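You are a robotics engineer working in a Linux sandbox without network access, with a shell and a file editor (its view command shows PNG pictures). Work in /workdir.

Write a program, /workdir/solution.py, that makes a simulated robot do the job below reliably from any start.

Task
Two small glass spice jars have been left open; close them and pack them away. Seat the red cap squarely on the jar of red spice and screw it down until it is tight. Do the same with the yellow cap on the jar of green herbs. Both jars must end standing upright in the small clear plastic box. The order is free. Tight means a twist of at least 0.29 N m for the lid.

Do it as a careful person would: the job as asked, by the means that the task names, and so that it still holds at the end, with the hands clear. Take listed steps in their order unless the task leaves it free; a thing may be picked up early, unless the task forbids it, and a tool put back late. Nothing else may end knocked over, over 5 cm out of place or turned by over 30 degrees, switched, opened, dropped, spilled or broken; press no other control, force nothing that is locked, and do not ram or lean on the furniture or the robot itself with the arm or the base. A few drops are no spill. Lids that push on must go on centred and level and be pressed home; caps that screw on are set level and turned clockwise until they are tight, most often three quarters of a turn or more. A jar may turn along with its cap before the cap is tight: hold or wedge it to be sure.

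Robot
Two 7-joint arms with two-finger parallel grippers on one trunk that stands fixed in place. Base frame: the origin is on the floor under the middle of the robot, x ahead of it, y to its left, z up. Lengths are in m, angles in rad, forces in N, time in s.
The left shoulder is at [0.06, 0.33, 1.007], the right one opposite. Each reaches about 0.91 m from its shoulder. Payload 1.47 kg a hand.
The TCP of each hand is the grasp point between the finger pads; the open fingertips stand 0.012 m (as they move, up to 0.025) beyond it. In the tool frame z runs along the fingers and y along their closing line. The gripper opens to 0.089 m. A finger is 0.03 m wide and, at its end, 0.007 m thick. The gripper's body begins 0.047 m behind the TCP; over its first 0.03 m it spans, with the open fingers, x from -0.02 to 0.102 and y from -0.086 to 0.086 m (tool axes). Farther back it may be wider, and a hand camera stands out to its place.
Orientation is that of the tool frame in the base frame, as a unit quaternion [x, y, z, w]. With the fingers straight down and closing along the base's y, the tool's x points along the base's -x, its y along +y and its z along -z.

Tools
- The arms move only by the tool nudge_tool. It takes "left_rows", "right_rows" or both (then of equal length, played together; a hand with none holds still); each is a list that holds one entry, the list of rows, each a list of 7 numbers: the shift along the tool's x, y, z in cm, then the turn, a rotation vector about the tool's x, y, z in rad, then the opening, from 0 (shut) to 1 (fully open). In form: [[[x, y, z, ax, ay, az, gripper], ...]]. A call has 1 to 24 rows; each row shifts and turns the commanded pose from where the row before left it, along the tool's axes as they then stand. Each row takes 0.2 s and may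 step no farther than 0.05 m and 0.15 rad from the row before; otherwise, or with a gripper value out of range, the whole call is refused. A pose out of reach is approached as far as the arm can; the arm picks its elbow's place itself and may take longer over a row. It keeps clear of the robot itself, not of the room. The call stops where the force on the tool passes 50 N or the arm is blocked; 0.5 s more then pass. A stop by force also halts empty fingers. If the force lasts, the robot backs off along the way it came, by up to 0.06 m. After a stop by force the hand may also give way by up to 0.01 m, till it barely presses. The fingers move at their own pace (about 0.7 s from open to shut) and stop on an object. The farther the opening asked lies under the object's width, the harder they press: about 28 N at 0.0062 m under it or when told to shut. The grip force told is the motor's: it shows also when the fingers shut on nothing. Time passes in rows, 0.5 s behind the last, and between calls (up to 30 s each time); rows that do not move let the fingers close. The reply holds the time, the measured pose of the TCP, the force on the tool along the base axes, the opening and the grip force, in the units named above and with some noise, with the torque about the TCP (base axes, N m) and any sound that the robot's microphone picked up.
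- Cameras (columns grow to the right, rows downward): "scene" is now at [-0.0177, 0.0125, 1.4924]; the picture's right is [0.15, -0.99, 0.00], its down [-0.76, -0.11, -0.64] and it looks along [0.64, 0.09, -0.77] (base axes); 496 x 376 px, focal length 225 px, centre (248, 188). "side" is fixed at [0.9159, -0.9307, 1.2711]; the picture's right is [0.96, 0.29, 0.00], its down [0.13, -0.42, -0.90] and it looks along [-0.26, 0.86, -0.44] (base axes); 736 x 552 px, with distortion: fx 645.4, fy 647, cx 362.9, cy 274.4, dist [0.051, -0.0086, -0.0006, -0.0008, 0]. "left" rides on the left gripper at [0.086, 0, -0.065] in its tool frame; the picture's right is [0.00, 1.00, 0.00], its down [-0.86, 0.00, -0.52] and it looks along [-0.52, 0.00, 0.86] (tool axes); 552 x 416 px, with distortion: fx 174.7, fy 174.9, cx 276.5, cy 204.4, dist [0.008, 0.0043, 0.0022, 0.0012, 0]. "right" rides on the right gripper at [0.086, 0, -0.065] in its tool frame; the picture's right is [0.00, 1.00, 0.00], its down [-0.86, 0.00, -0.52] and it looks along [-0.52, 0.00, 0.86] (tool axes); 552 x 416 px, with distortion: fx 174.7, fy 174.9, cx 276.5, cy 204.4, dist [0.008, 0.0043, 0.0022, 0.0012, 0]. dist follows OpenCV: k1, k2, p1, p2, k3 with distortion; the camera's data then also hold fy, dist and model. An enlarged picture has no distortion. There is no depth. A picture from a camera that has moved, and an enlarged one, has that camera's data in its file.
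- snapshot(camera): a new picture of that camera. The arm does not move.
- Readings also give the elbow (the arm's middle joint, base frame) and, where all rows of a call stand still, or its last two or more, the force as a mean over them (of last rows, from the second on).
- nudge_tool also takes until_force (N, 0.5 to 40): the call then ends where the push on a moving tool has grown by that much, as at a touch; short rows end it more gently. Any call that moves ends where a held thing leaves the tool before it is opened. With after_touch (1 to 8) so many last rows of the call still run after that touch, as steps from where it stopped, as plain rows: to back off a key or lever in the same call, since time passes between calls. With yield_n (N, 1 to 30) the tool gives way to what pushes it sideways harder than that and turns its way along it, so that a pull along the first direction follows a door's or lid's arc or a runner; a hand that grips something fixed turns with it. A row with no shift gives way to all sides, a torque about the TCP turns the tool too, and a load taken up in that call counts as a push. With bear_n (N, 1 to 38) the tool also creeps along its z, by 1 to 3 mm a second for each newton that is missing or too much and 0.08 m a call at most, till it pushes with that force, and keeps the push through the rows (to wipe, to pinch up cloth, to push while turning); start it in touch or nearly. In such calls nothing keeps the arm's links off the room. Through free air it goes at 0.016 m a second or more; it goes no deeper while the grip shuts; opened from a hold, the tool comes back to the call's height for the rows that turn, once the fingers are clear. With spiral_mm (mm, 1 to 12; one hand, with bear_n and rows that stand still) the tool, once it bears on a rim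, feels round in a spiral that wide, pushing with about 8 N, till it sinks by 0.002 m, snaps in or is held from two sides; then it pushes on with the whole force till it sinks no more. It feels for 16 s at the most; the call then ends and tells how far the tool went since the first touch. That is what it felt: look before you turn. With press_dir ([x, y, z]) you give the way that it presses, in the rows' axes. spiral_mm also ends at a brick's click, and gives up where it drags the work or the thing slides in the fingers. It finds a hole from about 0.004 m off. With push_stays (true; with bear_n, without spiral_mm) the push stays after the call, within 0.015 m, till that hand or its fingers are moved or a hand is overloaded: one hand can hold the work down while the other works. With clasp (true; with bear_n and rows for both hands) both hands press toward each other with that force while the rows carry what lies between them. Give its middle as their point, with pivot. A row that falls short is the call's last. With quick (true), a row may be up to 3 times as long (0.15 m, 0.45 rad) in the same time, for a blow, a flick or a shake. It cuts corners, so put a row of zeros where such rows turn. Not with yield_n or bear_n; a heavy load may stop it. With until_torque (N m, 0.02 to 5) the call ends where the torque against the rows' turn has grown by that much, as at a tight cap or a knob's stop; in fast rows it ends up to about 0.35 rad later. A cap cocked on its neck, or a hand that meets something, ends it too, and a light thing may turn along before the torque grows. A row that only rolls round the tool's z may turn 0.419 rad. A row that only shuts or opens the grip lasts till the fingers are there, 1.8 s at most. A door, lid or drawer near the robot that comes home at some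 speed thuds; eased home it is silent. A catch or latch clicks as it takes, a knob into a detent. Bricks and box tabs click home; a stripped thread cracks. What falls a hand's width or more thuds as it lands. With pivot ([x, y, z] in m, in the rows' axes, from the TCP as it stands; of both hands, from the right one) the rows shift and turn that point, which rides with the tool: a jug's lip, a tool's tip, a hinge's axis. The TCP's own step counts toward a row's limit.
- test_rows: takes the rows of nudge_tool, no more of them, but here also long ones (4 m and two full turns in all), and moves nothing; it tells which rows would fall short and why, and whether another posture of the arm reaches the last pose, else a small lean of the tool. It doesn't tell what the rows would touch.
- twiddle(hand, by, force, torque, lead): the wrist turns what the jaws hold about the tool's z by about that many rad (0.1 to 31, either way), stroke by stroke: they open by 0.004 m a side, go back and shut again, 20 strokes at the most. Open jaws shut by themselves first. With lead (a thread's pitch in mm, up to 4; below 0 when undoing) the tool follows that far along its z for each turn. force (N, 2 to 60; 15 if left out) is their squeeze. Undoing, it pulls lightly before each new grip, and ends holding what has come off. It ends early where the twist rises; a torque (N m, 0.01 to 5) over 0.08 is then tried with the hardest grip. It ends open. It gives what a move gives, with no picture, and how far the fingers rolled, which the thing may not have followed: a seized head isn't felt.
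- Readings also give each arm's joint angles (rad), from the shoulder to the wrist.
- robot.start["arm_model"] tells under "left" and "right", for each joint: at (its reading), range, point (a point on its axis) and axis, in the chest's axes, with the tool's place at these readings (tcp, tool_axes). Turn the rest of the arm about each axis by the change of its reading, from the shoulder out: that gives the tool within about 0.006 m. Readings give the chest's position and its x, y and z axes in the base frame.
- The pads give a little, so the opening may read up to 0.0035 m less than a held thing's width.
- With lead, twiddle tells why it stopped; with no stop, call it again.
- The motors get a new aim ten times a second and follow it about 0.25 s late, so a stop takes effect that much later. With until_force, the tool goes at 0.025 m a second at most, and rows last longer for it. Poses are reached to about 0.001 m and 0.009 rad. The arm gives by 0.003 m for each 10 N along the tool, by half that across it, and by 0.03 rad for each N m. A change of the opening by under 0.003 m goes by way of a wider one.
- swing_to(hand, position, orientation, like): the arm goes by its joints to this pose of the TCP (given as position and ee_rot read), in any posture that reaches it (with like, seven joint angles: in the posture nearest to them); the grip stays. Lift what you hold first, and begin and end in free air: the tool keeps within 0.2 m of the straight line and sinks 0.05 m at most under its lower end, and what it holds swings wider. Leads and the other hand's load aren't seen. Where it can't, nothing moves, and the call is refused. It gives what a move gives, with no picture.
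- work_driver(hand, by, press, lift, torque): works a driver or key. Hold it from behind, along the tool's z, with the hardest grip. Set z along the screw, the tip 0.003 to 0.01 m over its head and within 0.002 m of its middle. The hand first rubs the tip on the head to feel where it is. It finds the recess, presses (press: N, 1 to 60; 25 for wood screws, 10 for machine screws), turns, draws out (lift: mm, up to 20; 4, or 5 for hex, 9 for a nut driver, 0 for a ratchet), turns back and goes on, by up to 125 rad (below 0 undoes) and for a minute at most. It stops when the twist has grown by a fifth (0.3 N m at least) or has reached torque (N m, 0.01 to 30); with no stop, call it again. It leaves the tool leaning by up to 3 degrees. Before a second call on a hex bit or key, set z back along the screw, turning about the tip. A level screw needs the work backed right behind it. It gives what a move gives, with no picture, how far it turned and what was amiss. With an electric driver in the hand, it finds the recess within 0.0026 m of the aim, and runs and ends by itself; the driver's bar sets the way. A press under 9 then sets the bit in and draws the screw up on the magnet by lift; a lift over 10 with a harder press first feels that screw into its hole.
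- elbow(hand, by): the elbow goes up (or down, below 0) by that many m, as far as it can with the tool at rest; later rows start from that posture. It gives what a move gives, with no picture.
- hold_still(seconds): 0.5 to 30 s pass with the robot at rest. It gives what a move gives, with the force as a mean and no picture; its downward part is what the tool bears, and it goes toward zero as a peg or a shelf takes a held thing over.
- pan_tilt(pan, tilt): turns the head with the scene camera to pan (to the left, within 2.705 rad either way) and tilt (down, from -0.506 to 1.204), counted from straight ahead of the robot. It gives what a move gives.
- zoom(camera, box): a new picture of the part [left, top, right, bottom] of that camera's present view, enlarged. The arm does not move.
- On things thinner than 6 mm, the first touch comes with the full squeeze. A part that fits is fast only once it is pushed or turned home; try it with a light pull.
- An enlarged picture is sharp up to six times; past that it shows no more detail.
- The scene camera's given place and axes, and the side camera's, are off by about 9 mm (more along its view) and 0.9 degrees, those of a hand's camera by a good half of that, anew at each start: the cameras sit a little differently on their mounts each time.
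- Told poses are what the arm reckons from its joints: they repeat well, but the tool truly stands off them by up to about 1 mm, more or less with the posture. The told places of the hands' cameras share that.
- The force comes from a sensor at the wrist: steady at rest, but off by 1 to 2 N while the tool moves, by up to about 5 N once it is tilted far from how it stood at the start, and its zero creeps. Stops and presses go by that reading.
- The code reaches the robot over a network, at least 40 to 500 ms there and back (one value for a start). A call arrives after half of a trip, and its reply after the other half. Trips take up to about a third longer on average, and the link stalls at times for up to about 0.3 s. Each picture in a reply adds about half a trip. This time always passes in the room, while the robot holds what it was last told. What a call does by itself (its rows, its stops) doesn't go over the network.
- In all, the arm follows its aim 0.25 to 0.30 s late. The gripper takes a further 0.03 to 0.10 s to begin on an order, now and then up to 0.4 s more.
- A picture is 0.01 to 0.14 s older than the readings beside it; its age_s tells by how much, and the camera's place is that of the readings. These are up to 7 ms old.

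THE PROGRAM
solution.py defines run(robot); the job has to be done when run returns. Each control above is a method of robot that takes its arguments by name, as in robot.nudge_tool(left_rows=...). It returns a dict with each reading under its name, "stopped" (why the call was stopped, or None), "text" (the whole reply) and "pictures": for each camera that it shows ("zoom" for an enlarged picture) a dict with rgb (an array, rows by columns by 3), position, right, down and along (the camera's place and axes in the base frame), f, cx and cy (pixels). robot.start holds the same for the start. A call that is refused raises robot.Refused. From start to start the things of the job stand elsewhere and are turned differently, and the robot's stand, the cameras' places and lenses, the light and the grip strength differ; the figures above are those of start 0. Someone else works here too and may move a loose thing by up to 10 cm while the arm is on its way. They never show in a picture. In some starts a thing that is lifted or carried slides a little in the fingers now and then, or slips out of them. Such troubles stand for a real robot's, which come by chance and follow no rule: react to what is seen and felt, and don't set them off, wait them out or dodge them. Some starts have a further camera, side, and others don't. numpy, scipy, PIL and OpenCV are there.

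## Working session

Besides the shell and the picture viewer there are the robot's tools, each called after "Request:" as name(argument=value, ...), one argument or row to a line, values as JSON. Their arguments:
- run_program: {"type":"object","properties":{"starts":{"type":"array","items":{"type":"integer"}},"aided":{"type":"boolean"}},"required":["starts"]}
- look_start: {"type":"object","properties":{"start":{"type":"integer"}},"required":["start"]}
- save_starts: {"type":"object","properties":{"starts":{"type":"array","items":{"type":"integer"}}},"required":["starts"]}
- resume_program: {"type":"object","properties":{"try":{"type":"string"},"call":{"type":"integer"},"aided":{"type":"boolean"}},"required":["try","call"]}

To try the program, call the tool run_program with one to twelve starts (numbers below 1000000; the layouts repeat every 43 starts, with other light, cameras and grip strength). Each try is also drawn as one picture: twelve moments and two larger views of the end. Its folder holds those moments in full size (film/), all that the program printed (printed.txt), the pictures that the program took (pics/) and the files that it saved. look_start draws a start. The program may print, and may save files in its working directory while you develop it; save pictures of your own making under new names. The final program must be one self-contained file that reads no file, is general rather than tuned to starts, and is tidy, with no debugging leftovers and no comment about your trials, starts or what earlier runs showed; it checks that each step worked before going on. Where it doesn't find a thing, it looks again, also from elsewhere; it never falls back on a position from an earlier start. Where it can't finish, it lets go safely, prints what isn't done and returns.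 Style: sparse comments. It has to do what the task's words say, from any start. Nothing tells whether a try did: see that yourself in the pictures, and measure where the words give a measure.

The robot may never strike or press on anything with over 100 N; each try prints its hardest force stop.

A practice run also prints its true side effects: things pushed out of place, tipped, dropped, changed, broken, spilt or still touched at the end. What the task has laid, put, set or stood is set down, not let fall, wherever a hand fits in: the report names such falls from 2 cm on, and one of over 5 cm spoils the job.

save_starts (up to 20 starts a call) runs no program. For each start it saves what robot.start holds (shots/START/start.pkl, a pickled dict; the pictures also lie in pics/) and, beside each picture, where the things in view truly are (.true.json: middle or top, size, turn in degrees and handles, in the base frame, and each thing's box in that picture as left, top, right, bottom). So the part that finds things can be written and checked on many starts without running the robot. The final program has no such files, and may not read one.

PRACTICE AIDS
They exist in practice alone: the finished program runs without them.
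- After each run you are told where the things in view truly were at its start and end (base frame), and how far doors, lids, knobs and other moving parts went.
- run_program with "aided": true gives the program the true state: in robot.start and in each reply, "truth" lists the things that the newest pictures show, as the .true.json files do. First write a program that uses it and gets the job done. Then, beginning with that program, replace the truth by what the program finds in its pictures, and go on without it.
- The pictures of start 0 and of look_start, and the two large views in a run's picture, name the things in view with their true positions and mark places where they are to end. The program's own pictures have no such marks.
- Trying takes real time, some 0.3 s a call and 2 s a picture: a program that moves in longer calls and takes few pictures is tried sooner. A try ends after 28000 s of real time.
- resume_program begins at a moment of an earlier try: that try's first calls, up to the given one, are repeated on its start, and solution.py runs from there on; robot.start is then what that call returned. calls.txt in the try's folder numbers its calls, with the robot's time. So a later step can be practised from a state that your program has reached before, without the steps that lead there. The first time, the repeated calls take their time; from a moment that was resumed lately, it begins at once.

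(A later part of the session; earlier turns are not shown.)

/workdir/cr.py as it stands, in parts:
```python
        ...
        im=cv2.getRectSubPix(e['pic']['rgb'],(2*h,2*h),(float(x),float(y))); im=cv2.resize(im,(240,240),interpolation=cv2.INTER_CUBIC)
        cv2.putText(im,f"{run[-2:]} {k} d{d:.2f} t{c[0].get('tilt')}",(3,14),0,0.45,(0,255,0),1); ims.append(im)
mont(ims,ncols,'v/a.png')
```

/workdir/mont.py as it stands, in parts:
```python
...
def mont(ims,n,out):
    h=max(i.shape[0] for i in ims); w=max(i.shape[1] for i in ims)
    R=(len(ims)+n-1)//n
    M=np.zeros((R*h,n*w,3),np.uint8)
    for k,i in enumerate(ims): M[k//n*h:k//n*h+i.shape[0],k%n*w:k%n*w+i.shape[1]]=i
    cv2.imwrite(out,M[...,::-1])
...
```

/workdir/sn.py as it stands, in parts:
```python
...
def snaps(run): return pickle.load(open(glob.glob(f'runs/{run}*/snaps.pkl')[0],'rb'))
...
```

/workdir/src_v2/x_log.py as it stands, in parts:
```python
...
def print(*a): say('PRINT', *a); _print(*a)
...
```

Request:
run_program(
  starts=[44,49,52,56,58,62,65,67],
  aided=true,
)

```text
start 44: the program ran to its end; ended at 1007 s after 414 calls; force stops 0; side effects: none; picture: runs/025_start44/film.png
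truly, at the start (base frame, m): paprika jar middle [0.299, -0.413, 0.81], turned -68.0 degrees; oregano jar middle [0.369, -0.345, 0.81], turned 123.0 degrees; food box top [0.34, -0.702, 0.764], turned 99.0 degrees; lid middle [0.33, -0.48, 0.769], turned -90.0 degrees; lid middle [0.34, -0.17, 0.769], turned -90.0 degrees; serving plate middle [0.65, -0.125, 0.772], turned -90.0 degrees; glass pan lid middle [0.645, -0.44, 0.796], turned -60.0 degrees; food box middle [0.34, -0.702, 0.79], turned 99.0 degrees; less heat key middle [0.565, -0.75, 0.822], slid to -0.0 (shut 0.0, open 0.002); left table drawer middle [0.449, -0.35, 0.661], slid to 0.0 (shut 0.0, open 0.32)
truly, at the end (base frame, m): paprika jar middle [0.343, -0.728, 0.814], turned -36.0 degrees; oregano jar middle [0.37, -0.343, 0.81], turned 123.0 degrees; food box top [0.34, -0.702, 0.764], turned 99.0 degrees; lid middle [0.343, -0.728, 0.859], turned 16.0 degrees; food box middle [0.34, -0.702, 0.79], turned 99.0 degrees
truly, parts that move: less heat key slides from 0 (shut) to 2 (open) mm: -0 at the start, -0 to -0 on the way, -0 at the end; left table drawer slides from 0 (shut) to 320 (open) mm: 0 at the start, 0 to 0 on the way, 0 at the end; more heat key slides from 0 (shut) to 2 (open) mm: -0 at the start, -0 to -0 on the way, -0 at the end; hob power key slides from 0 (shut) to 2 (open) mm: -0 at the start, -0 to -0 on the way, -0 at the end; dial turns from 0 (shut) to 355 (open) degrees: 0 at the start, 0 to 0 on the way, 0 at the end
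Looking again: the jar of herbs is not where it was.
Looking again: the yellow cap slipped out of the right hand.
Looking again: the right hand did not get there: stopped in row 5 (right hand): the force on the tool changed by as much as was asked; the commanded pose now lies on the row's line, as far along as the tool got.
Looking again: the yellow cap is not where it was.
Looking again: the right hand did not get there: stopped in row 5 (right hand): the force on the tool changed by as much as was asked; the commanded pose now lies on the row's line, as far along as the tool got.
Looking again: the right hand did not get there: stopped in row 5 (right hand): the force on the tool changed by as much as was asked; the commanded pose now lies on the row's line, as far along as the tool got.
Looking again: the right hand did not get there: stopped in row 5 (right hand): the force on the tool changed by as much as was asked; the commanded pose now lies on the row's line, as far along as the tool got.
Looking again: the right hand did not get there: stopped in row 5 (right hand): the force on the tool changed by as much as was asked; the commanded pose now lies on the row's line, as far along as the tool got.
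Not done: the yellow cap is not tight on the jar of herbs.
Not done: the jar of herbs does not stand in the box.

start 49: the program ran to its end; ended at 818 s after 326 calls; force stops 0; side effects: spice jar/cap on the floor; picture: runs/025_start49/film.png
truly, at the start (base frame, m): paprika jar middle [0.533, -0.003, 0.81], turned -151.0 degrees; oregano jar middle [0.46, 0.12, 0.81], turned -150.0 degrees; food box top [0.728, -0.149, 0.764], turned 143.0 degrees; lid middle [0.396, 0.156, 0.769], turned -45.0 degrees; serving plate middle [0.583, 0.407, 0.772], turned -45.0 degrees; left table drawer middle [0.6, 0.105, 0.661], slid to 0.0 (shut 0.0, open 0.32); glass pan lid middle [0.803, 0.18, 0.796], turned -15.0 degrees; lid middle [0.608, -0.071, 0.769], turned -45.0 degrees; dial middle [0.804, 0.429, 0.808], turned to 0.0 degrees (shut 0.0, open 355.0); kitchen timer middle [0.804, 0.429, 0.777], turned -33.0 degrees
truly, at the end (base frame, m): paprika jar middle [0.738, -0.162, 0.814], turned -150.0 degrees; oregano jar middle [0.458, 0.119, 0.81], turned -149.0 degrees; food box top [0.728, -0.149, 0.764], turned 143.0 degrees; serving plate middle [0.583, 0.407, 0.772], turned -45.0 degrees
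truly, parts that move: left table drawer slides from 0 (shut) to 320 (open) mm: 0 at the start, 0 to 0 on the way, 0 at the end; dial turns from 0 (shut) to 355 (open) degrees: 0 at the start, 0 to 0 on the way, 0 at the end; less heat key slides from 0 (shut) to 2 (open) mm: -0 at the start, -0 to -0 on the way, -0 at the end; more heat key slides from 0 (shut) to 2 (open) mm: -0 at the start, -0 to -0 on the way, -0 at the end; hob power key slides from 0 (shut) to 2 (open) mm: -0 at the start, -0 to -0 on the way, -0 at the end
Looking again: the red cap is not where it was.
Looking again: the yellow cap slipped out of the left hand.
Looking again: there is no way to move the yellow cap.
Looking again: there is no way to move the yellow cap.
Looking again: there is no way to move the yellow cap.
Looking again: there is no way to move the yellow cap.
Looking again: there is no way to move the yellow cap.
Looking again: there is no way to move the yellow cap.
Looking again: there is no way to move the yellow cap.
Not done: the yellow cap is not tight on the jar of herbs.
Not done: the jar of herbs does not stand in the box.

start 52: the program ran to its end; ended at 1605 s after 672 calls; force stops 0; side effects: spice jar/cap on the floor; picture: runs/025_start52/film.png
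truly, at the start (base frame, m): paprika jar middle [0.557, 0.033, 0.81], turned -68.0 degrees; oregano jar middle [0.564, 0.182, 0.81], turned 100.0 degrees; food box top [0.893, -0.313, 0.764], turned 37.0 degrees; lid middle [0.502, 0.12, 0.769], turned -45.0 degrees; serving plate middle [0.689, 0.371, 0.772], turned -45.0 degrees; lid middle [0.714, -0.106, 0.769], turned -45.0 degrees
truly, at the end (base frame, m): paprika jar middle [0.557, 0.034, 0.81], turned -68.0 degrees; oregano jar middle [0.915, -0.298, 0.814], turned 98.0 degrees; food box top [0.893, -0.313, 0.764], turned 37.0 degrees; serving plate middle [0.689, 0.371, 0.772], turned -45.0 degrees; spare potato middle [0.805, 0.606, 0.781], turned 15.0 degrees; spare potato middle [0.833, 0.58, 0.78], turned 75.0 degrees; dial middle [0.91, 0.394, 0.808], turned to 0.0 degrees (shut 0.0, open 355.0); potato bowl middle [0.831, 0.605, 0.795], turned -45.0 degrees
truly, parts that move: left table drawer slides from 0 (shut) to 320 (open) mm: 0 at the start, 0 to 0 on the way, 0 at the end; less heat key slides from 0 (shut) to 2 (open) mm: -0 at the start, -0 to -0 on the way, -0 at the end; dial turns from 0 (shut) to 355 (open) degrees: 0 at the start, 0 to 0 on the way, 0 at the end; more heat key slides from 0 (shut) to 2 (open) mm: -0 at the start, -0 to -0 on the way, -0 at the end; hob power key slides from 0 (shut) to 2 (open) mm: -0 at the start, -0 to -0 on the way, -0 at the end
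Looking again: the red cap is not where it was.
Looking again: the red cap slipped out of the right hand.
Looking again: the jar of herbs has slid in the right hand.
Looking again: the red cap is nowhere to be seen.
Looking again: the red cap is nowhere to be seen.
Looking again: the red cap is nowhere to be seen.
Looking again: the red cap is nowhere to be seen.
Looking again: the red cap is nowhere to be seen.
Looking again: the red cap is nowhere to be seen.
Looking again: the red cap is nowhere to be seen.
Looking again: the red cap is nowhere to be seen.
Looking again: the red cap is nowhere to be seen.
RuntimeError: dev time limit

start 56: the program ran to its end; ended at 1023 s after 435 calls; force stops 0; side effects: none; picture: runs/025_start56/film.png
truly, at the start (base frame, m): paprika jar middle [0.629, 0.046, 0.81], turned -104.0 degrees; oregano jar middle [0.38, 0.072, 0.81], turned -127.0 degrees; food box top [0.709, -0.2, 0.764], turned 18.0 degrees; lid middle [0.608, -0.07, 0.769], turned -45.0 degrees; lid middle [0.396, 0.156, 0.769], turned -45.0 degrees; food box middle [0.709, -0.2, 0.79], turned 18.0 degrees
truly, at the end (base frame, m): paprika jar middle [0.744, -0.202, 0.814], turned -117.0 degrees; oregano jar middle [0.675, -0.22, 0.814], turned -125.0 degrees; food box top [0.712, -0.209, 0.764], turned 16.0 degrees; serving plate middle [0.583, 0.407, 0.772], turned -45.0 degrees
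truly, parts that move: less heat key slides from 0 (shut) to 2 (open) mm: -0 at the start, -0 to -0 on the way, -0 at the end; left table drawer slides from 0 (shut) to 320 (open) mm: 0 at the start, 0 to 0 on the way, 0 at the end; more heat key slides from 0 (shut) to 2 (open) mm: -0 at the start, -0 to -0 on the way, -0 at the end; dial turns from 0 (shut) to 355 (open) degrees: 0 at the start, 0 to 0 on the way, 0 at the end; hob power key slides from 0 (shut) to 2 (open) mm: -0 at the start, -0 to -0 on the way, -0 at the end
Looking again: the red cap slipped out of the right hand.
Looking again: the jar of herbs has been moved.
Looking again: the box is not where it was.
Looking again: the jar of spice slipped out of the right hand.
Looking again: the jar of herbs has slid in the right hand.

start 58: the program ran to its end; ended at 1080 s after 427 calls; force stops 0; side effects: none; picture: runs/025_start58/film.png
truly, at the start (base frame, m): paprika jar middle [0.72, -0.083, 0.81], turned 57.0 degrees; oregano jar middle [0.523, -0.005, 0.81], turned -169.0 degrees; food box top [0.883, -0.296, 0.764], turned -11.0 degrees; lid middle [0.467, 0.085, 0.769], turned -45.0 degrees; lid middle [0.679, -0.141, 0.769], turned -45.0 degrees
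truly, at the end (base frame, m): paprika jar middle [0.92, -0.303, 0.814], turned -7.0 degrees; oregano jar middle [0.522, -0.005, 0.81], turned -167.0 degrees; food box top [0.883, -0.293, 0.764], turned -14.0 degrees
truly, parts that move: left table drawer slides from 0 (shut) to 320 (open) mm: 0 at the start, 0 to 0 on the way, 0 at the end; less heat key slides from 0 (shut) to 2 (open) mm: -0 at the start, -0 to -0 on the way, -0 at the end; dial turns from 0 (shut) to 355 (open) degrees: 0 at the start, 0 to 0 on the way, 0 at the end; more heat key slides from 0 (shut) to 2 (open) mm: -0 at the start, -0 to -0 on the way, -0 at the end; hob power key slides from 0 (shut) to 2 (open) mm: -0 at the start, -0 to -0 on the way, -0 at the end
Looking again: the yellow cap has been moved.
Looking again: the yellow cap slipped out of the left hand.
Looking again: the jar of spice slipped out of the right hand.
Looking again: there is no way to move the yellow cap.
Looking again: there is no way to move the yellow cap.
Looking again: there is no way to move the yellow cap.
Looking again: there is no way to move the yellow cap.
Looking again: there is no way to move the yellow cap.
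Looking again: there is no way to move the yellow cap.
Not done: the yellow cap is not tight on the jar of herbs.
Not done: the jar of herbs does not stand in the box.

start 62: the program ran to its end; ended at 1601 s after 673 calls; force stops 0; side effects: spice jar/cap on the floor; picture: runs/025_start62/film.png
truly, at the start (base frame, m): paprika jar middle [0.65, 0.029, 0.81], turned -133.0 degrees; oregano jar middle [0.461, 0.036, 0.81], turned -44.0 degrees; food box top [0.79, -0.269, 0.764], turned -148.0 degrees; lid middle [0.431, 0.12, 0.769], turned -45.0 degrees; lid middle [0.644, -0.106, 0.769], turned -45.0 degrees
truly, at the end (base frame, m): paprika jar middle [0.65, 0.029, 0.81], turned -133.0 degrees; oregano jar middle [0.81, -0.257, 0.814], turned -75.0 degrees; food box top [0.79, -0.269, 0.764], turned -148.0 degrees; lid middle [0.81, -0.257, 0.859], turned 48.0 degrees; food box middle [0.79, -0.269, 0.79], turned -148.0 degrees; left table drawer middle [0.636, 0.07, 0.661], slid to 0.0 (shut 0.0, open 0.32); serving plate middle [0.619, 0.371, 0.772], turned -45.0 degrees
truly, parts that move: left table drawer slides from 0 (shut) to 320 (open) mm: 0 at the start, 0 to 0 on the way, 0 at the end; less heat key slides from 0 (shut) to 2 (open) mm: -0 at the start, -0 to -0 on the way, -0 at the end; dial turns from 0 (shut) to 355 (open) degrees: 0 at the start, 0 to 0 on the way, 0 at the end; more heat key slides from 0 (shut) to 2 (open) mm: -0 at the start, -0 to -0 on the way, -0 at the end; hob power key slides from 0 (shut) to 2 (open) mm: -0 at the start, -0 to -0 on the way, -0 at the end
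Looking again: the jar of spice has been moved.
Looking again: the red cap slipped out of the right hand.
Looking again: the red cap is nowhere to be seen.
Looking again: the red cap is nowhere to be seen.
Looking again: the red cap is nowhere to be seen.
Looking again: the red cap is nowhere to be seen.
Looking again: the red cap is nowhere to be seen.
Looking again: the red cap is nowhere to be seen.
Looking again: the red cap is nowhere to be seen.
Looking again: the red cap is nowhere to be seen.
Looking again: the red cap is nowhere to be seen.
Looking again: the red cap is nowhere to be seen.
Looking again: the red cap is nowhere to be seen.
RuntimeError: dev time limit

start 65: the program ran to its end; ended at 1013 s after 390 calls; force stops 0; side effects: none; picture: runs/025_start65/film.png
truly, at the start (base frame, m): paprika jar middle [0.381, -0.389, 0.81], turned -97.0 degrees; oregano jar middle [0.428, -0.159, 0.81], turned -114.0 degrees; food box top [0.422, -0.823, 0.764], turned 49.0 degrees; lid middle [0.38, -0.58, 0.769], turned -90.0 degrees; lid middle [0.39, -0.27, 0.769], turned -90.0 degrees; left table drawer middle [0.499, -0.45, 0.661], slid to 0.0 (shut 0.0, open 0.32); glass pan lid middle [0.695, -0.54, 0.796], turned -60.0 degrees; serving plate middle [0.7, -0.225, 0.772], turned -90.0 degrees; food box middle [0.422, -0.823, 0.79], turned 49.0 degrees
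truly, at the end (base frame, m): paprika jar middle [0.444, -0.798, 0.814], turned -83.0 degrees; oregano jar middle [0.401, -0.843, 0.814], turned -120.0 degrees; food box top [0.422, -0.823, 0.764], turned 49.0 degrees; lid middle [0.444, -0.798, 0.859], turned 25.0 degrees
truly, parts that move: left table drawer slides from 0 (shut) to 320 (open) mm: 0 at the start, 0 to 0 on the way, 0 at the end; less heat key slides from 0 (shut) to 2 (open) mm: -0 at the start, -0 to -0 on the way, -0 at the end; more heat key slides from 0 (shut) to 2 (open) mm: -0 at the start, -0 to -0 on the way, -0 at the end; dial turns from 0 (shut) to 355 (open) degrees: 0 at the start, 0 to 0 on the way, 0 at the end; hob power key slides from 0 (shut) to 2 (open) mm: -0 at the start, -0 to -0 on the way, -0 at the end
Looking again: the red cap slipped out of the right hand.
Looking again: the jar of herbs has slid in the right hand.
Looking again: the jar of herbs slipped out of the right hand.

start 67: the program ran to its end; ended at 938 s after 383 calls; force stops 0; side effects: none; picture: runs/025_start67/film.png
truly, at the start (base frame, m): paprika jar middle [0.561, 0.09, 0.81], turned 65.0 degrees; oregano jar middle [0.457, 0.103, 0.81], turned 36.0 degrees; food box top [0.816, -0.208, 0.764], turned -68.0 degrees; lid middle [0.396, 0.156, 0.769], turned -45.0 degrees; lid middle [0.608, -0.07, 0.769], turned -45.0 degrees; serving plate middle [0.583, 0.407, 0.772], turned -45.0 degrees; left table drawer middle [0.6, 0.106, 0.661], slid to 0.0 (shut 0.0, open 0.32); food box middle [0.816, -0.208, 0.79], turned -68.0 degrees
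truly, at the end (base frame, m): paprika jar middle [0.56, 0.091, 0.81], turned 65.0 degrees; oregano jar middle [0.821, -0.226, 0.814], turned -1.0 degrees; food box top [0.816, -0.208, 0.764], turned -68.0 degrees; serving plate middle [0.583, 0.407, 0.772], turned -45.0 degrees
truly, parts that move: left table drawer slides from 0 (shut) to 320 (open) mm: 0 at the start, 0 to 0 on the way, 0 at the end; less heat key slides from 0 (shut) to 2 (open) mm: -0 at the start, -0 to -0 on the way, -0 at the end; more heat key slides from 0 (shut) to 2 (open) mm: -0 at the start, -0 to -0 on the way, -0 at the end; dial turns from 0 (shut) to 355 (open) degrees: 0 at the start, 0 to 0 on the way, 0 at the end; hob power key slides from 0 (shut) to 2 (open) mm: -0 at the start, -0 to -0 on the way, -0 at the end
Looking again: the red cap slipped out of the left hand.
Looking again: there is no way to move the red cap.
Looking again: there is no way to move the red cap.
Looking again: there is no way to move the red cap.
Looking again: there is no way to move the red cap.
Looking again: there is no way to move the red cap.
Looking again: there is no way to move the red cap.
Looking again: there is no way to move the red cap.
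Looking again: the yellow cap has been moved.
Looking again: the jar of herbs slipped out of the right hand.
Not done: the red cap is not tight on the jar of spice.
Not done: the jar of spice does not stand in the box.
```

```bash
cd /workdir; for s in 44 49 58 67; do echo "== $s"; grep -E "DROP|SHIFT|PRINT|find .*cap|cap FALSE|take .*cap|text" runs/025_start$s/log.txt | cut -c1-140 | sed -n '3,15p'; done; for s in 56 65; do echo "== $s"; grep -E "DROP|SHIFT|PRINT|find .*cap|take " runs/025_start$s/log.txt | cut -c1-120 | sed -n '3,30p'; done
```

```text
== 44
[  77 #37 s8] SHIFT jar of herbs [42.3 19.1  0. ]
[  98 #41 s9] PRINT Looking again: the jar of herbs is not where it was.
[ 117 #54 s12] find red cap 0.78 [-1.   1.4 -1.7] tilt 0/0 
[ 117 #54 s12] find yellow cap 0.81 [-0.6  1.1 -1.7] tilt 0/0 
[ 171 #62 s14] take yellow cap right pitch 90 z 26 move 11cm lift 2 ease 0.98 w 0.0388 F 27.8 force [-0.1  0.8  0.4] 
[ 223 #90 s20] take yellow cap right pitch 90 z 27 ease 0.78 w 0.0388 F 27.7 force [-0.1  0.7  0.2] 
[ 233 #94 s20] DROP yellow cap 0.6 from [ 408.5 -341.   870.8]
[ 236 #97 s20] PRINT Looking again: the yellow cap slipped out of the right hand.
[ 274 #119 s23] find red cap 0.75 [-0.8  1.2 -1.7] tilt 0/0 
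[ 274 #119 s23] find yellow cap 0.62 [ -9.9 -10.4   8.8] tilt 0/90 
[ 309 #130 s26] find yellow cap 0.66 [ -5.3 -11.1   8.8] tilt 0/90 
[ 350 #142 s28] PRINT Looking again: the right hand did not get there: stopped in row 5 (right hand): the force on the tool changed by as mu
[ 380 #159 s31] find yellow cap 0.66 [ -5.7 -11.1   8.8] tilt 0/90 
== 49
[  88 #39 s9] SHIFT red cap [75.9 48.6  0. ]
[ 124 #43 s10] confirm red cap FALSE 0.00 [76.2 52.2 -2.5] tilt 0/0 
[ 124 #43 s10] PRINT Looking again: the red cap is not where it was.
[ 146 #55 s13] find red cap 0.76 [ 2.4  2.2 -2.5] tilt 0/0 
[ 208 #76 s18] take red cap right pitch 90 z 29 ease 0.88 w 0.0391 F 28.2 force [0.9 1.6 3.2] 
[ 401 #171 s31] take yellow cap left pitch 90 z 27 ease 0.34 w 0.0391 F 27.7 force [-1.5  0.9  5.2] 
[ 407 #175 s31] DROP yellow cap 0.7 from [434.2 138.2 869.9]
[ 409 #176 s31]    text nudge_tool ['heard: thud']
[ 410 #177 s31]    text nudge_tool ['heard: thud']
[ 411 #178 s31] PRINT Looking again: the yellow cap slipped out of the left hand.
[ 442 #195 s34] find yellow cap FALSE 0.12 - 
[ 463 #203 s36] find yellow cap FALSE 0.47 - 
[ 482 #212 s38] find yellow cap FALSE 0.45 - (6s)
== 58
[  90 #40 s9] SHIFT yellow cap [53.9 -3.9  0. ]
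[ 102 #44 s10] PRINT Looking again: the yellow cap has been moved.
[ 119 #54 s13] find red cap 0.78 [-0.2 -0.2 -0.6] tilt 0/0 
[ 119 #54 s13] find yellow cap 0.82 [-1.1  1.2 -0.6] tilt 0/0 
[ 204 #75 s18] take yellow cap left pitch 90 z 26 ease 0.88 w 0.0389 F 28.3 force [-0.1  0.3  0.2] 
[ 211 #79 s18] DROP yellow cap 0.7 from [512.1  20.1 872.2]
[ 214 #81 s18]    text nudge_tool ['heard: thud']
[ 215 #82 s18] PRINT Looking again: the yellow cap slipped out of the left hand.
[ 250 #101 s21] find red cap 0.78 [-0.3 -0.2 -0.6] tilt 0/0 
[ 250 #101 s21] find yellow cap FALSE 0.08 - 
[ 281 #109 s23] find yellow cap FALSE 0.08 - 
[ 301 #118 s25] find yellow cap FALSE 0.25 - (5s)
[ 319 #126 s27] find yellow cap FALSE 0.40 - (7s)
== 67
[  81 #39 s9] SHIFT yellow cap [-85.5  47.9   0. ]
[ 121 #58 s14] take red cap left pitch 90 z 26 ease 0.56 w 0.0388 F 26.6 force [-0.2  0.   0.2] 
[ 129 #62 s14] DROP red cap 0.7 from [584.7  82.5 871.4]
[ 130 #63 s14]    text nudge_tool ['heard: thud']
[ 132 #65 s14] PRINT Looking again: the red cap slipped out of the left hand.
[ 165 #84 s17] find red cap 0.65 [ 1.3 -0.8 -1.2] tilt 90/90 
[ 197 #95 s20] find red cap 0.68 [ 1.   0.4 -1.2] tilt 90/90 
[ 203 #96 s20] PRINT Looking again: there is no way to move the red cap.
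[ 244 #109 s23] PRINT Looking again: there is no way to move the red cap.
[ 281 #121 s26] PRINT Looking again: there is no way to move the red cap.
[ 328 #135 s29] PRINT Looking again: there is no way to move the red cap.
[ 372 #147 s32] PRINT Looking again: there is no way to move the red cap.
[ 410 #159 s35] PRINT Looking again: there is no way to move the red cap.
== 56
[  89 #39 s9] SHIFT jar of herbs [49.4 31.1  0. ]
[ 118 #49 s11] take jar of spice left pitch 10 z 49 ease 0.62 w 0.0424 F 27.6 force [0.7 0.1 0.1] 
[ 136 #58 s14] take red cap right pitch 90 z 27 ease 0.81 w 0.0388 F 28.1 force [-0.1  0.2  0.2] 
[ 140 #60 s14] DROP red cap 0.7 from [642.4 -49.  871.2]
[ 147 #63 s14] PRINT Looking again: the red cap slipped out of the right hand.
[ 190 #85 s17] find red cap 0.77 [-0.3  0.9 -0.6] tilt 0/0 
[ 250 #106 s21] take jar of spice left pitch 10 z 49 ease 0.78 w 0.0412 F 27.7 force [ 0.9  0.7 -0.1] 
[ 273 #116 s24] take red cap right pitch 90 z 26 ease 0.74 w 0.0392 F 27.4 force [-0.5  0.   0.7] 
[ 389 #175 s28] PRINT Looking again: the jar of herbs has been moved.
[ 435 #191 s32] SHIFT box [47.3 46.5  0. ]
[ 476 #198 s34] take jar of spice right pitch 66 z 102 move 25cm lift 2 ease 0.83 w 0.0388 F 27.8 force [ 0.3 -0.8  2.5]
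[ 484 #203 s35] PRINT Looking again: the box is not where it was.
[ 566 #234 s41] take jar of spice right pitch 66 z 77 move 13cm lift 2 ease 0.71 w 0.0416 F 27.6 force [-1.5 -1.1  0.2] 
[ 576 #240 s42] DROP jar of spice 0.6 from [ 720.4 -152.5  849.2]
[ 580 #243 s42] PRINT Looking again: the jar of spice slipped out of the right hand.
[ 655 #269 s48] take jar of spice right pitch 66 z 107 move 2cm lift 9 ease 0.92 w 0.038 F 27.6 force [-0.3 -0.5  0.1] 
[ 702 #290 s53] take jar of herbs right pitch 10 z 49 ease 1.00 w 0.0424 F 28.4 force [ 1.8 -1.8  1.9] 
[ 724 #301 s56] take yellow cap left pitch 90 z 27 ease 0.63 w 0.0392 F 27.5 force [-0.3  0.2  0.6] 
[ 853 #365 s61] take jar of herbs right pitch 90 z 103 move 42cm lift 2 ease 0.87 w 0.0388 F 27.8 force [-0.3  0.5  0.3]
[ 861 #368 s61] PRINT Looking again: the jar of herbs has slid in the right hand.
[ 984 #414 s71] take jar of herbs right pitch 90 z 104 move 13cm lift 2 ease 0.86 w 0.0388 F 28.3 force [-0.3  0.3  2.5]
== 65
[  94 #39 s8] SHIFT yellow cap [ 45.5 -25.3   0. ]
[ 120 #47 s10] take jar of spice left pitch 10 z 49 ease 0.56 w 0.0424 F 27.5 force [-0.6 -0.5 -0.1] 
[ 138 #55 s13] take red cap right pitch 90 z 27 ease 0.98 w 0.0387 F 27.9 force [0.3 0.  0.5] 
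[ 146 #59 s13] DROP red cap 0.7 from [ 381.7 -449.6  872.1]
[ 151 #62 s13] PRINT Looking again: the red cap slipped out of the right hand.
[ 189 #81 s16] find red cap 0.66 [-0.1  0.7  0.1] tilt 0/0 
[ 189 #81 s16] find yellow cap 0.83 [-1.1  1.9  0.1] tilt 0/0 
[ 236 #90 s18] take jar of herbs left pitch 10 z 50 ease 1.00 w 0.0416 F 28.1 force [-0.5 -0.1  0.2] 
[ 262 #101 s21] take yellow cap right pitch 90 z 26 ease 0.93 w 0.0387 F 27.9 force [ 0.2 -0.1  0.5] 
[ 464 #174 s30] take jar of herbs right pitch 66 z 78 move 68cm lift 2 ease 0.62 w 0.0424 F 27.9 force [ 0.6 -1.6 -1.5] 
[ 477 #178 s30] PRINT Looking again: the jar of herbs has slid in the right hand.
[ 580 #214 s36] take jar of herbs right pitch 90 z 104 move 22cm lift 2 ease 0.97 w 0.0387 F 27.9 force [ 0.8 -0.9  2.7]
[ 591 #220 s37] DROP jar of herbs 0.8 from [ 426.5 -812.6  849.6]
[ 595 #223 s37] PRINT Looking again: the jar of herbs slipped out of the right hand.
[ 676 #249 s43] take jar of herbs right pitch 90 z 106 move 4cm lift 9 ease 1.00 w 0.0387 F 27.7 force [ 0.3 -0.9  0.4] 
[ 745 #272 s48] take red cap right pitch 66 z 31 move 8cm lift 2 ease 0.38 w 0.0387 F 27.2 force [-1.  -0.1  1.1] 
[ 790 #293 s51] take jar of spice left pitch 10 z 50 ease 1.00 w 0.0416 F 27.5 force [-0.1  0.8  3.6] 
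[ 815 #304 s54] take red cap right pitch 90 z 27 ease 1.00 w 0.0387 F 27.5 force [ 0.  -0.3  0.3] 
[ 968 #369 s59] take jar of spice right pitch 90 z 102 move 41cm lift 2 ease 0.72 w 0.0387 F 27.4 force [-0.1 -0.7  0.1]
```

```bash
cd /workdir && grep -E "find .*cap|PRINT" runs/025_start58/log.txt | cut -c1-120 | sed -n '12,24p'; grep -E "find .*cap|PRINT" runs/025_start49/log.txt | cut -c1-120 | sed -n '9,16p'; cat > t32.py <<'EOF'
from sn import *
ims=[]
for run,k in (('025_start44',23),('025_start44',25),('025_start44',28),('025_start67',16),('025_start67',20),('025_start58',29),('025_start58',32),('025_start49',42),('025_start49',45)):
    e=snaps(run)[k]; im=e['pic']['rgb'].copy(); cv2.putText(im,f"{run[-2:]} {k}",(5,20),0,0.7,(0,255,0),2); ims.append(cv2.resize(im,None,fx=0.8,fy=0.8,interpolation=cv2.INTER_AREA))
    print(run,k,[(t['centre'],t['tilt']) for t in e['truth'] or [] if t['name']=='lid'])
mont(ims,3,'v/a.png')
EOF
python t32.py
```

```text
[ 339 #134 s29] find yellow cap FALSE 0.40 - (6s)
[ 677 #273 s46] PRINT Looking again: the jar of spice slipped out of the right hand.
[ 696 #284 s49] find yellow cap FALSE 0.07 - 
[ 717 #291 s51] find yellow cap FALSE 0.44 - (4s)
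[ 738 #300 s53] find yellow cap FALSE 0.44 - (4s)
[ 757 #308 s55] find yellow cap 0.49 - (7s)
[ 777 #317 s58] find yellow cap 0.58 - 
[ 783 #318 s58] PRINT Looking again: there is no way to move the yellow cap.
[ 818 #329 s61] PRINT Looking again: there is no way to move the yellow cap.
[ 858 #341 s64] PRINT Looking again: there is no way to move the yellow cap.
[ 896 #353 s67] PRINT Looking again: there is no way to move the yellow cap.
[ 936 #366 s70] PRINT Looking again: there is no way to move the yellow cap.
[ 968 #376 s73] PRINT Looking again: there is no way to move the yellow cap.
[ 499 #219 s40] find yellow cap 0.53 - (6s)
[ 524 #230 s43] find yellow cap 0.57 - 
[ 530 #231 s43] PRINT Looking again: there is no way to move the yellow cap.
[ 566 #243 s46] PRINT Looking again: there is no way to move the yellow cap.
[ 608 #257 s49] PRINT Looking again: there is no way to move the yellow cap.
[ 646 #269 s52] PRINT Looking again: there is no way to move the yellow cap.
[ 686 #282 s55] PRINT Looking again: there is no way to move the yellow cap.
[ 727 #295 s58] PRINT Looking again: there is no way to move the yellow cap.
025_start44 23 [([0.33, -0.48, 0.769], 0), ([0.639, -0.258, 0.769], 0)]
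025_start44 25 [([0.639, -0.258, 0.769], 0), ([0.33, -0.48, 0.769], 0)]
025_start44 28 [([0.639, -0.258, 0.769], 0), ([0.33, -0.48, 0.769], 0)]
025_start67 16 [([0.396, 0.156, 0.769], 0)]
025_start67 20 [([0.802, -0.112, 0.78], 90)]
025_start58 29 [([0.679, -0.141, 0.769], 0)]
025_start58 32 [([0.679, -0.141, 0.769], 0)]
025_start49 42 []
025_start49 45 []
```

View /workdir/v/a.png

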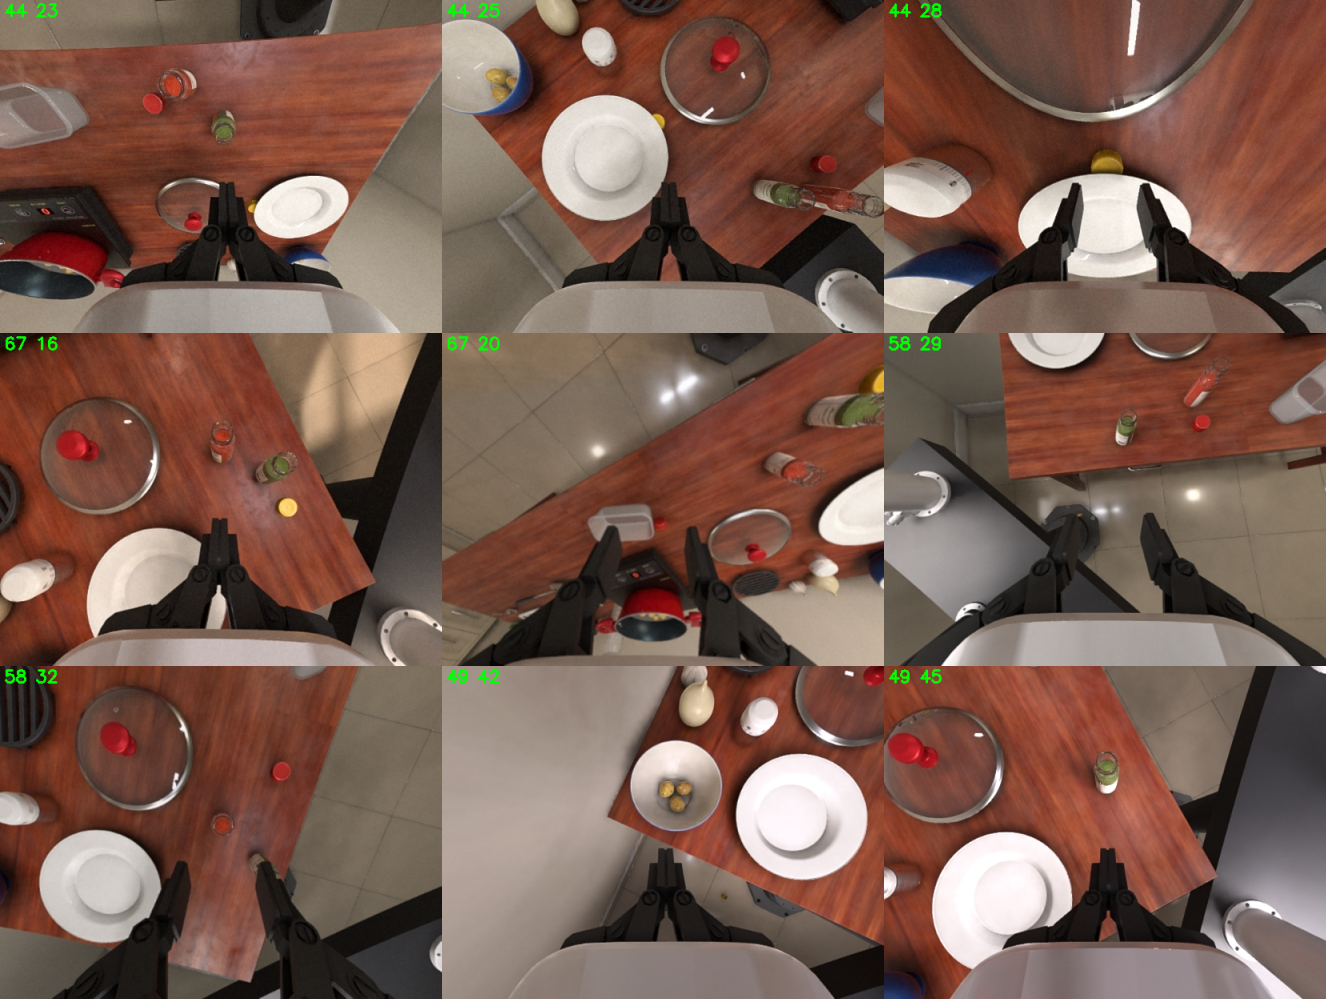

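```bash
cd /workdir && cat > t33.py <<'EOF'
from sn import *
for run in sorted(glob.glob('runs/02[2345]_*')):
    S=snaps(run[5:]); seen={}; ev=[]
    for k,e in enumerate(S[:12]):
        for t in e['truth'] or []:
            if t['name']=='lid' or 'centre' not in t: continue
            key=t['name']
            if 'potato' in key or 'key' in key: continue
            if key in seen and np.linalg.norm(np.array(t['centre'])-seen[key])>0.015: ev.append((k,key,np.round(np.array(t['centre'])-seen[key],2).tolist()))
            seen[key]=np.array(t['centre'])
    if ev: print(run,ev[:3])
EOF
python t33.py; grep -h "cpu" runs/025*/log.txt | cut -c1-60; sed -n '/^class Job/,$p' src/f_job.py | sed -n '/def review/,$p'
```

```text
runs/023_start20 [(11, 'paprika jar', [0.12, 0.0, 0.0])]
[1007 #414 s76] cpu 382 MB 512 {'swing_to': [178, 699, 452],
[ 818 #326 s66] cpu 257 MB 542 {'swing_to': [168, 907, 571],
[1605 #672 s156] cpu 543 MB 606 {'swing_to': [399, 1828, 128
[1022 #435 s76] cpu 216 MB 494 {'swing_to': [161, 782, 479],
[1080 #427 s84] cpu 359 MB 554 {'swing_to': [209, 1367, 693]
[1600 #673 s156] cpu 523 MB 662 {'swing_to': [417, 2017, 134
[1013 #390 s64] cpu 214 MB 452 {'swing_to': [119, 578, 352],
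[ 938 #383 s73] cpu 302 MB 503 {'swing_to': [181, 1052, 605]
    def review(self):
        """Look from two sides whether the packed jars still stand in the box."""
        box, arm = self.box, self.scout.nearest(self.box.p)
        views = self.scout.look_at(arm, box.p, 0.5, 1.1, 0.3) + self.scout.look_at(arm, box.p, -0.5, 1.1, 0.3)
        for thing in [box] + [jar for jar in self.jars if self.packed(jar)]:
            self.scout.check(views, thing, thing.p)

    def free_hands(self):
        for arm in sorted(self.arms, key=lambda arm: -arm.p[2]):
            self.hands.let_go(arm)
        self.park()

    def missing(self):
        return [thing for jar in self.jars for thing in self.needs(jar) if thing.p is None]

    def advance(self):
        """Do the next step; tell whether there was one left."""
        self.park()
        jars = [jar for jar in self.jars if not self.done(jar) and jar.setbacks < 8
                and all(thing.p is not None for thing in self.needs(jar))]
        if jars:
            jar, step = self.next_step(jars)
            jar.setbacks += 1
            step()
            jar.setbacks -= 1
        elif self.missing():
            raise Failed(f"the {self.missing()[0].name} is nowhere to be seen")
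        else:
            self.review()
        return bool(jars)

    def work(self):
        self.scout.survey()
        troubles, unsure = 0, bool(self.missing())
        for _ in range(60):
            try:
                if unsure:
                    self.free_hands()
                    self.scout.seek(self.missing())
                    unsure = False
                if not self.advance():
                    return
            except Failed as why:
                troubles, unsure = troubles + 1, True
                if troubles > 14:
                    raise
                print(f"Looking again: {why}.")

    def report(self):
        for jar in self.jars:
            if not jar.tight:
                print(f"Not done: the {jar.cap.name} is not tight on the {jar.name}.")
            if not self.packed(jar):
                print(f"Not done: the {jar.name} does not stand in the box.")


def run(robot):
    job = Job(robot)
    for stage in (job.work, job.free_hands):
        try:
            stage()
        except Failed as why:
            print(f"Stopping: {why}.")
    job.report()
```

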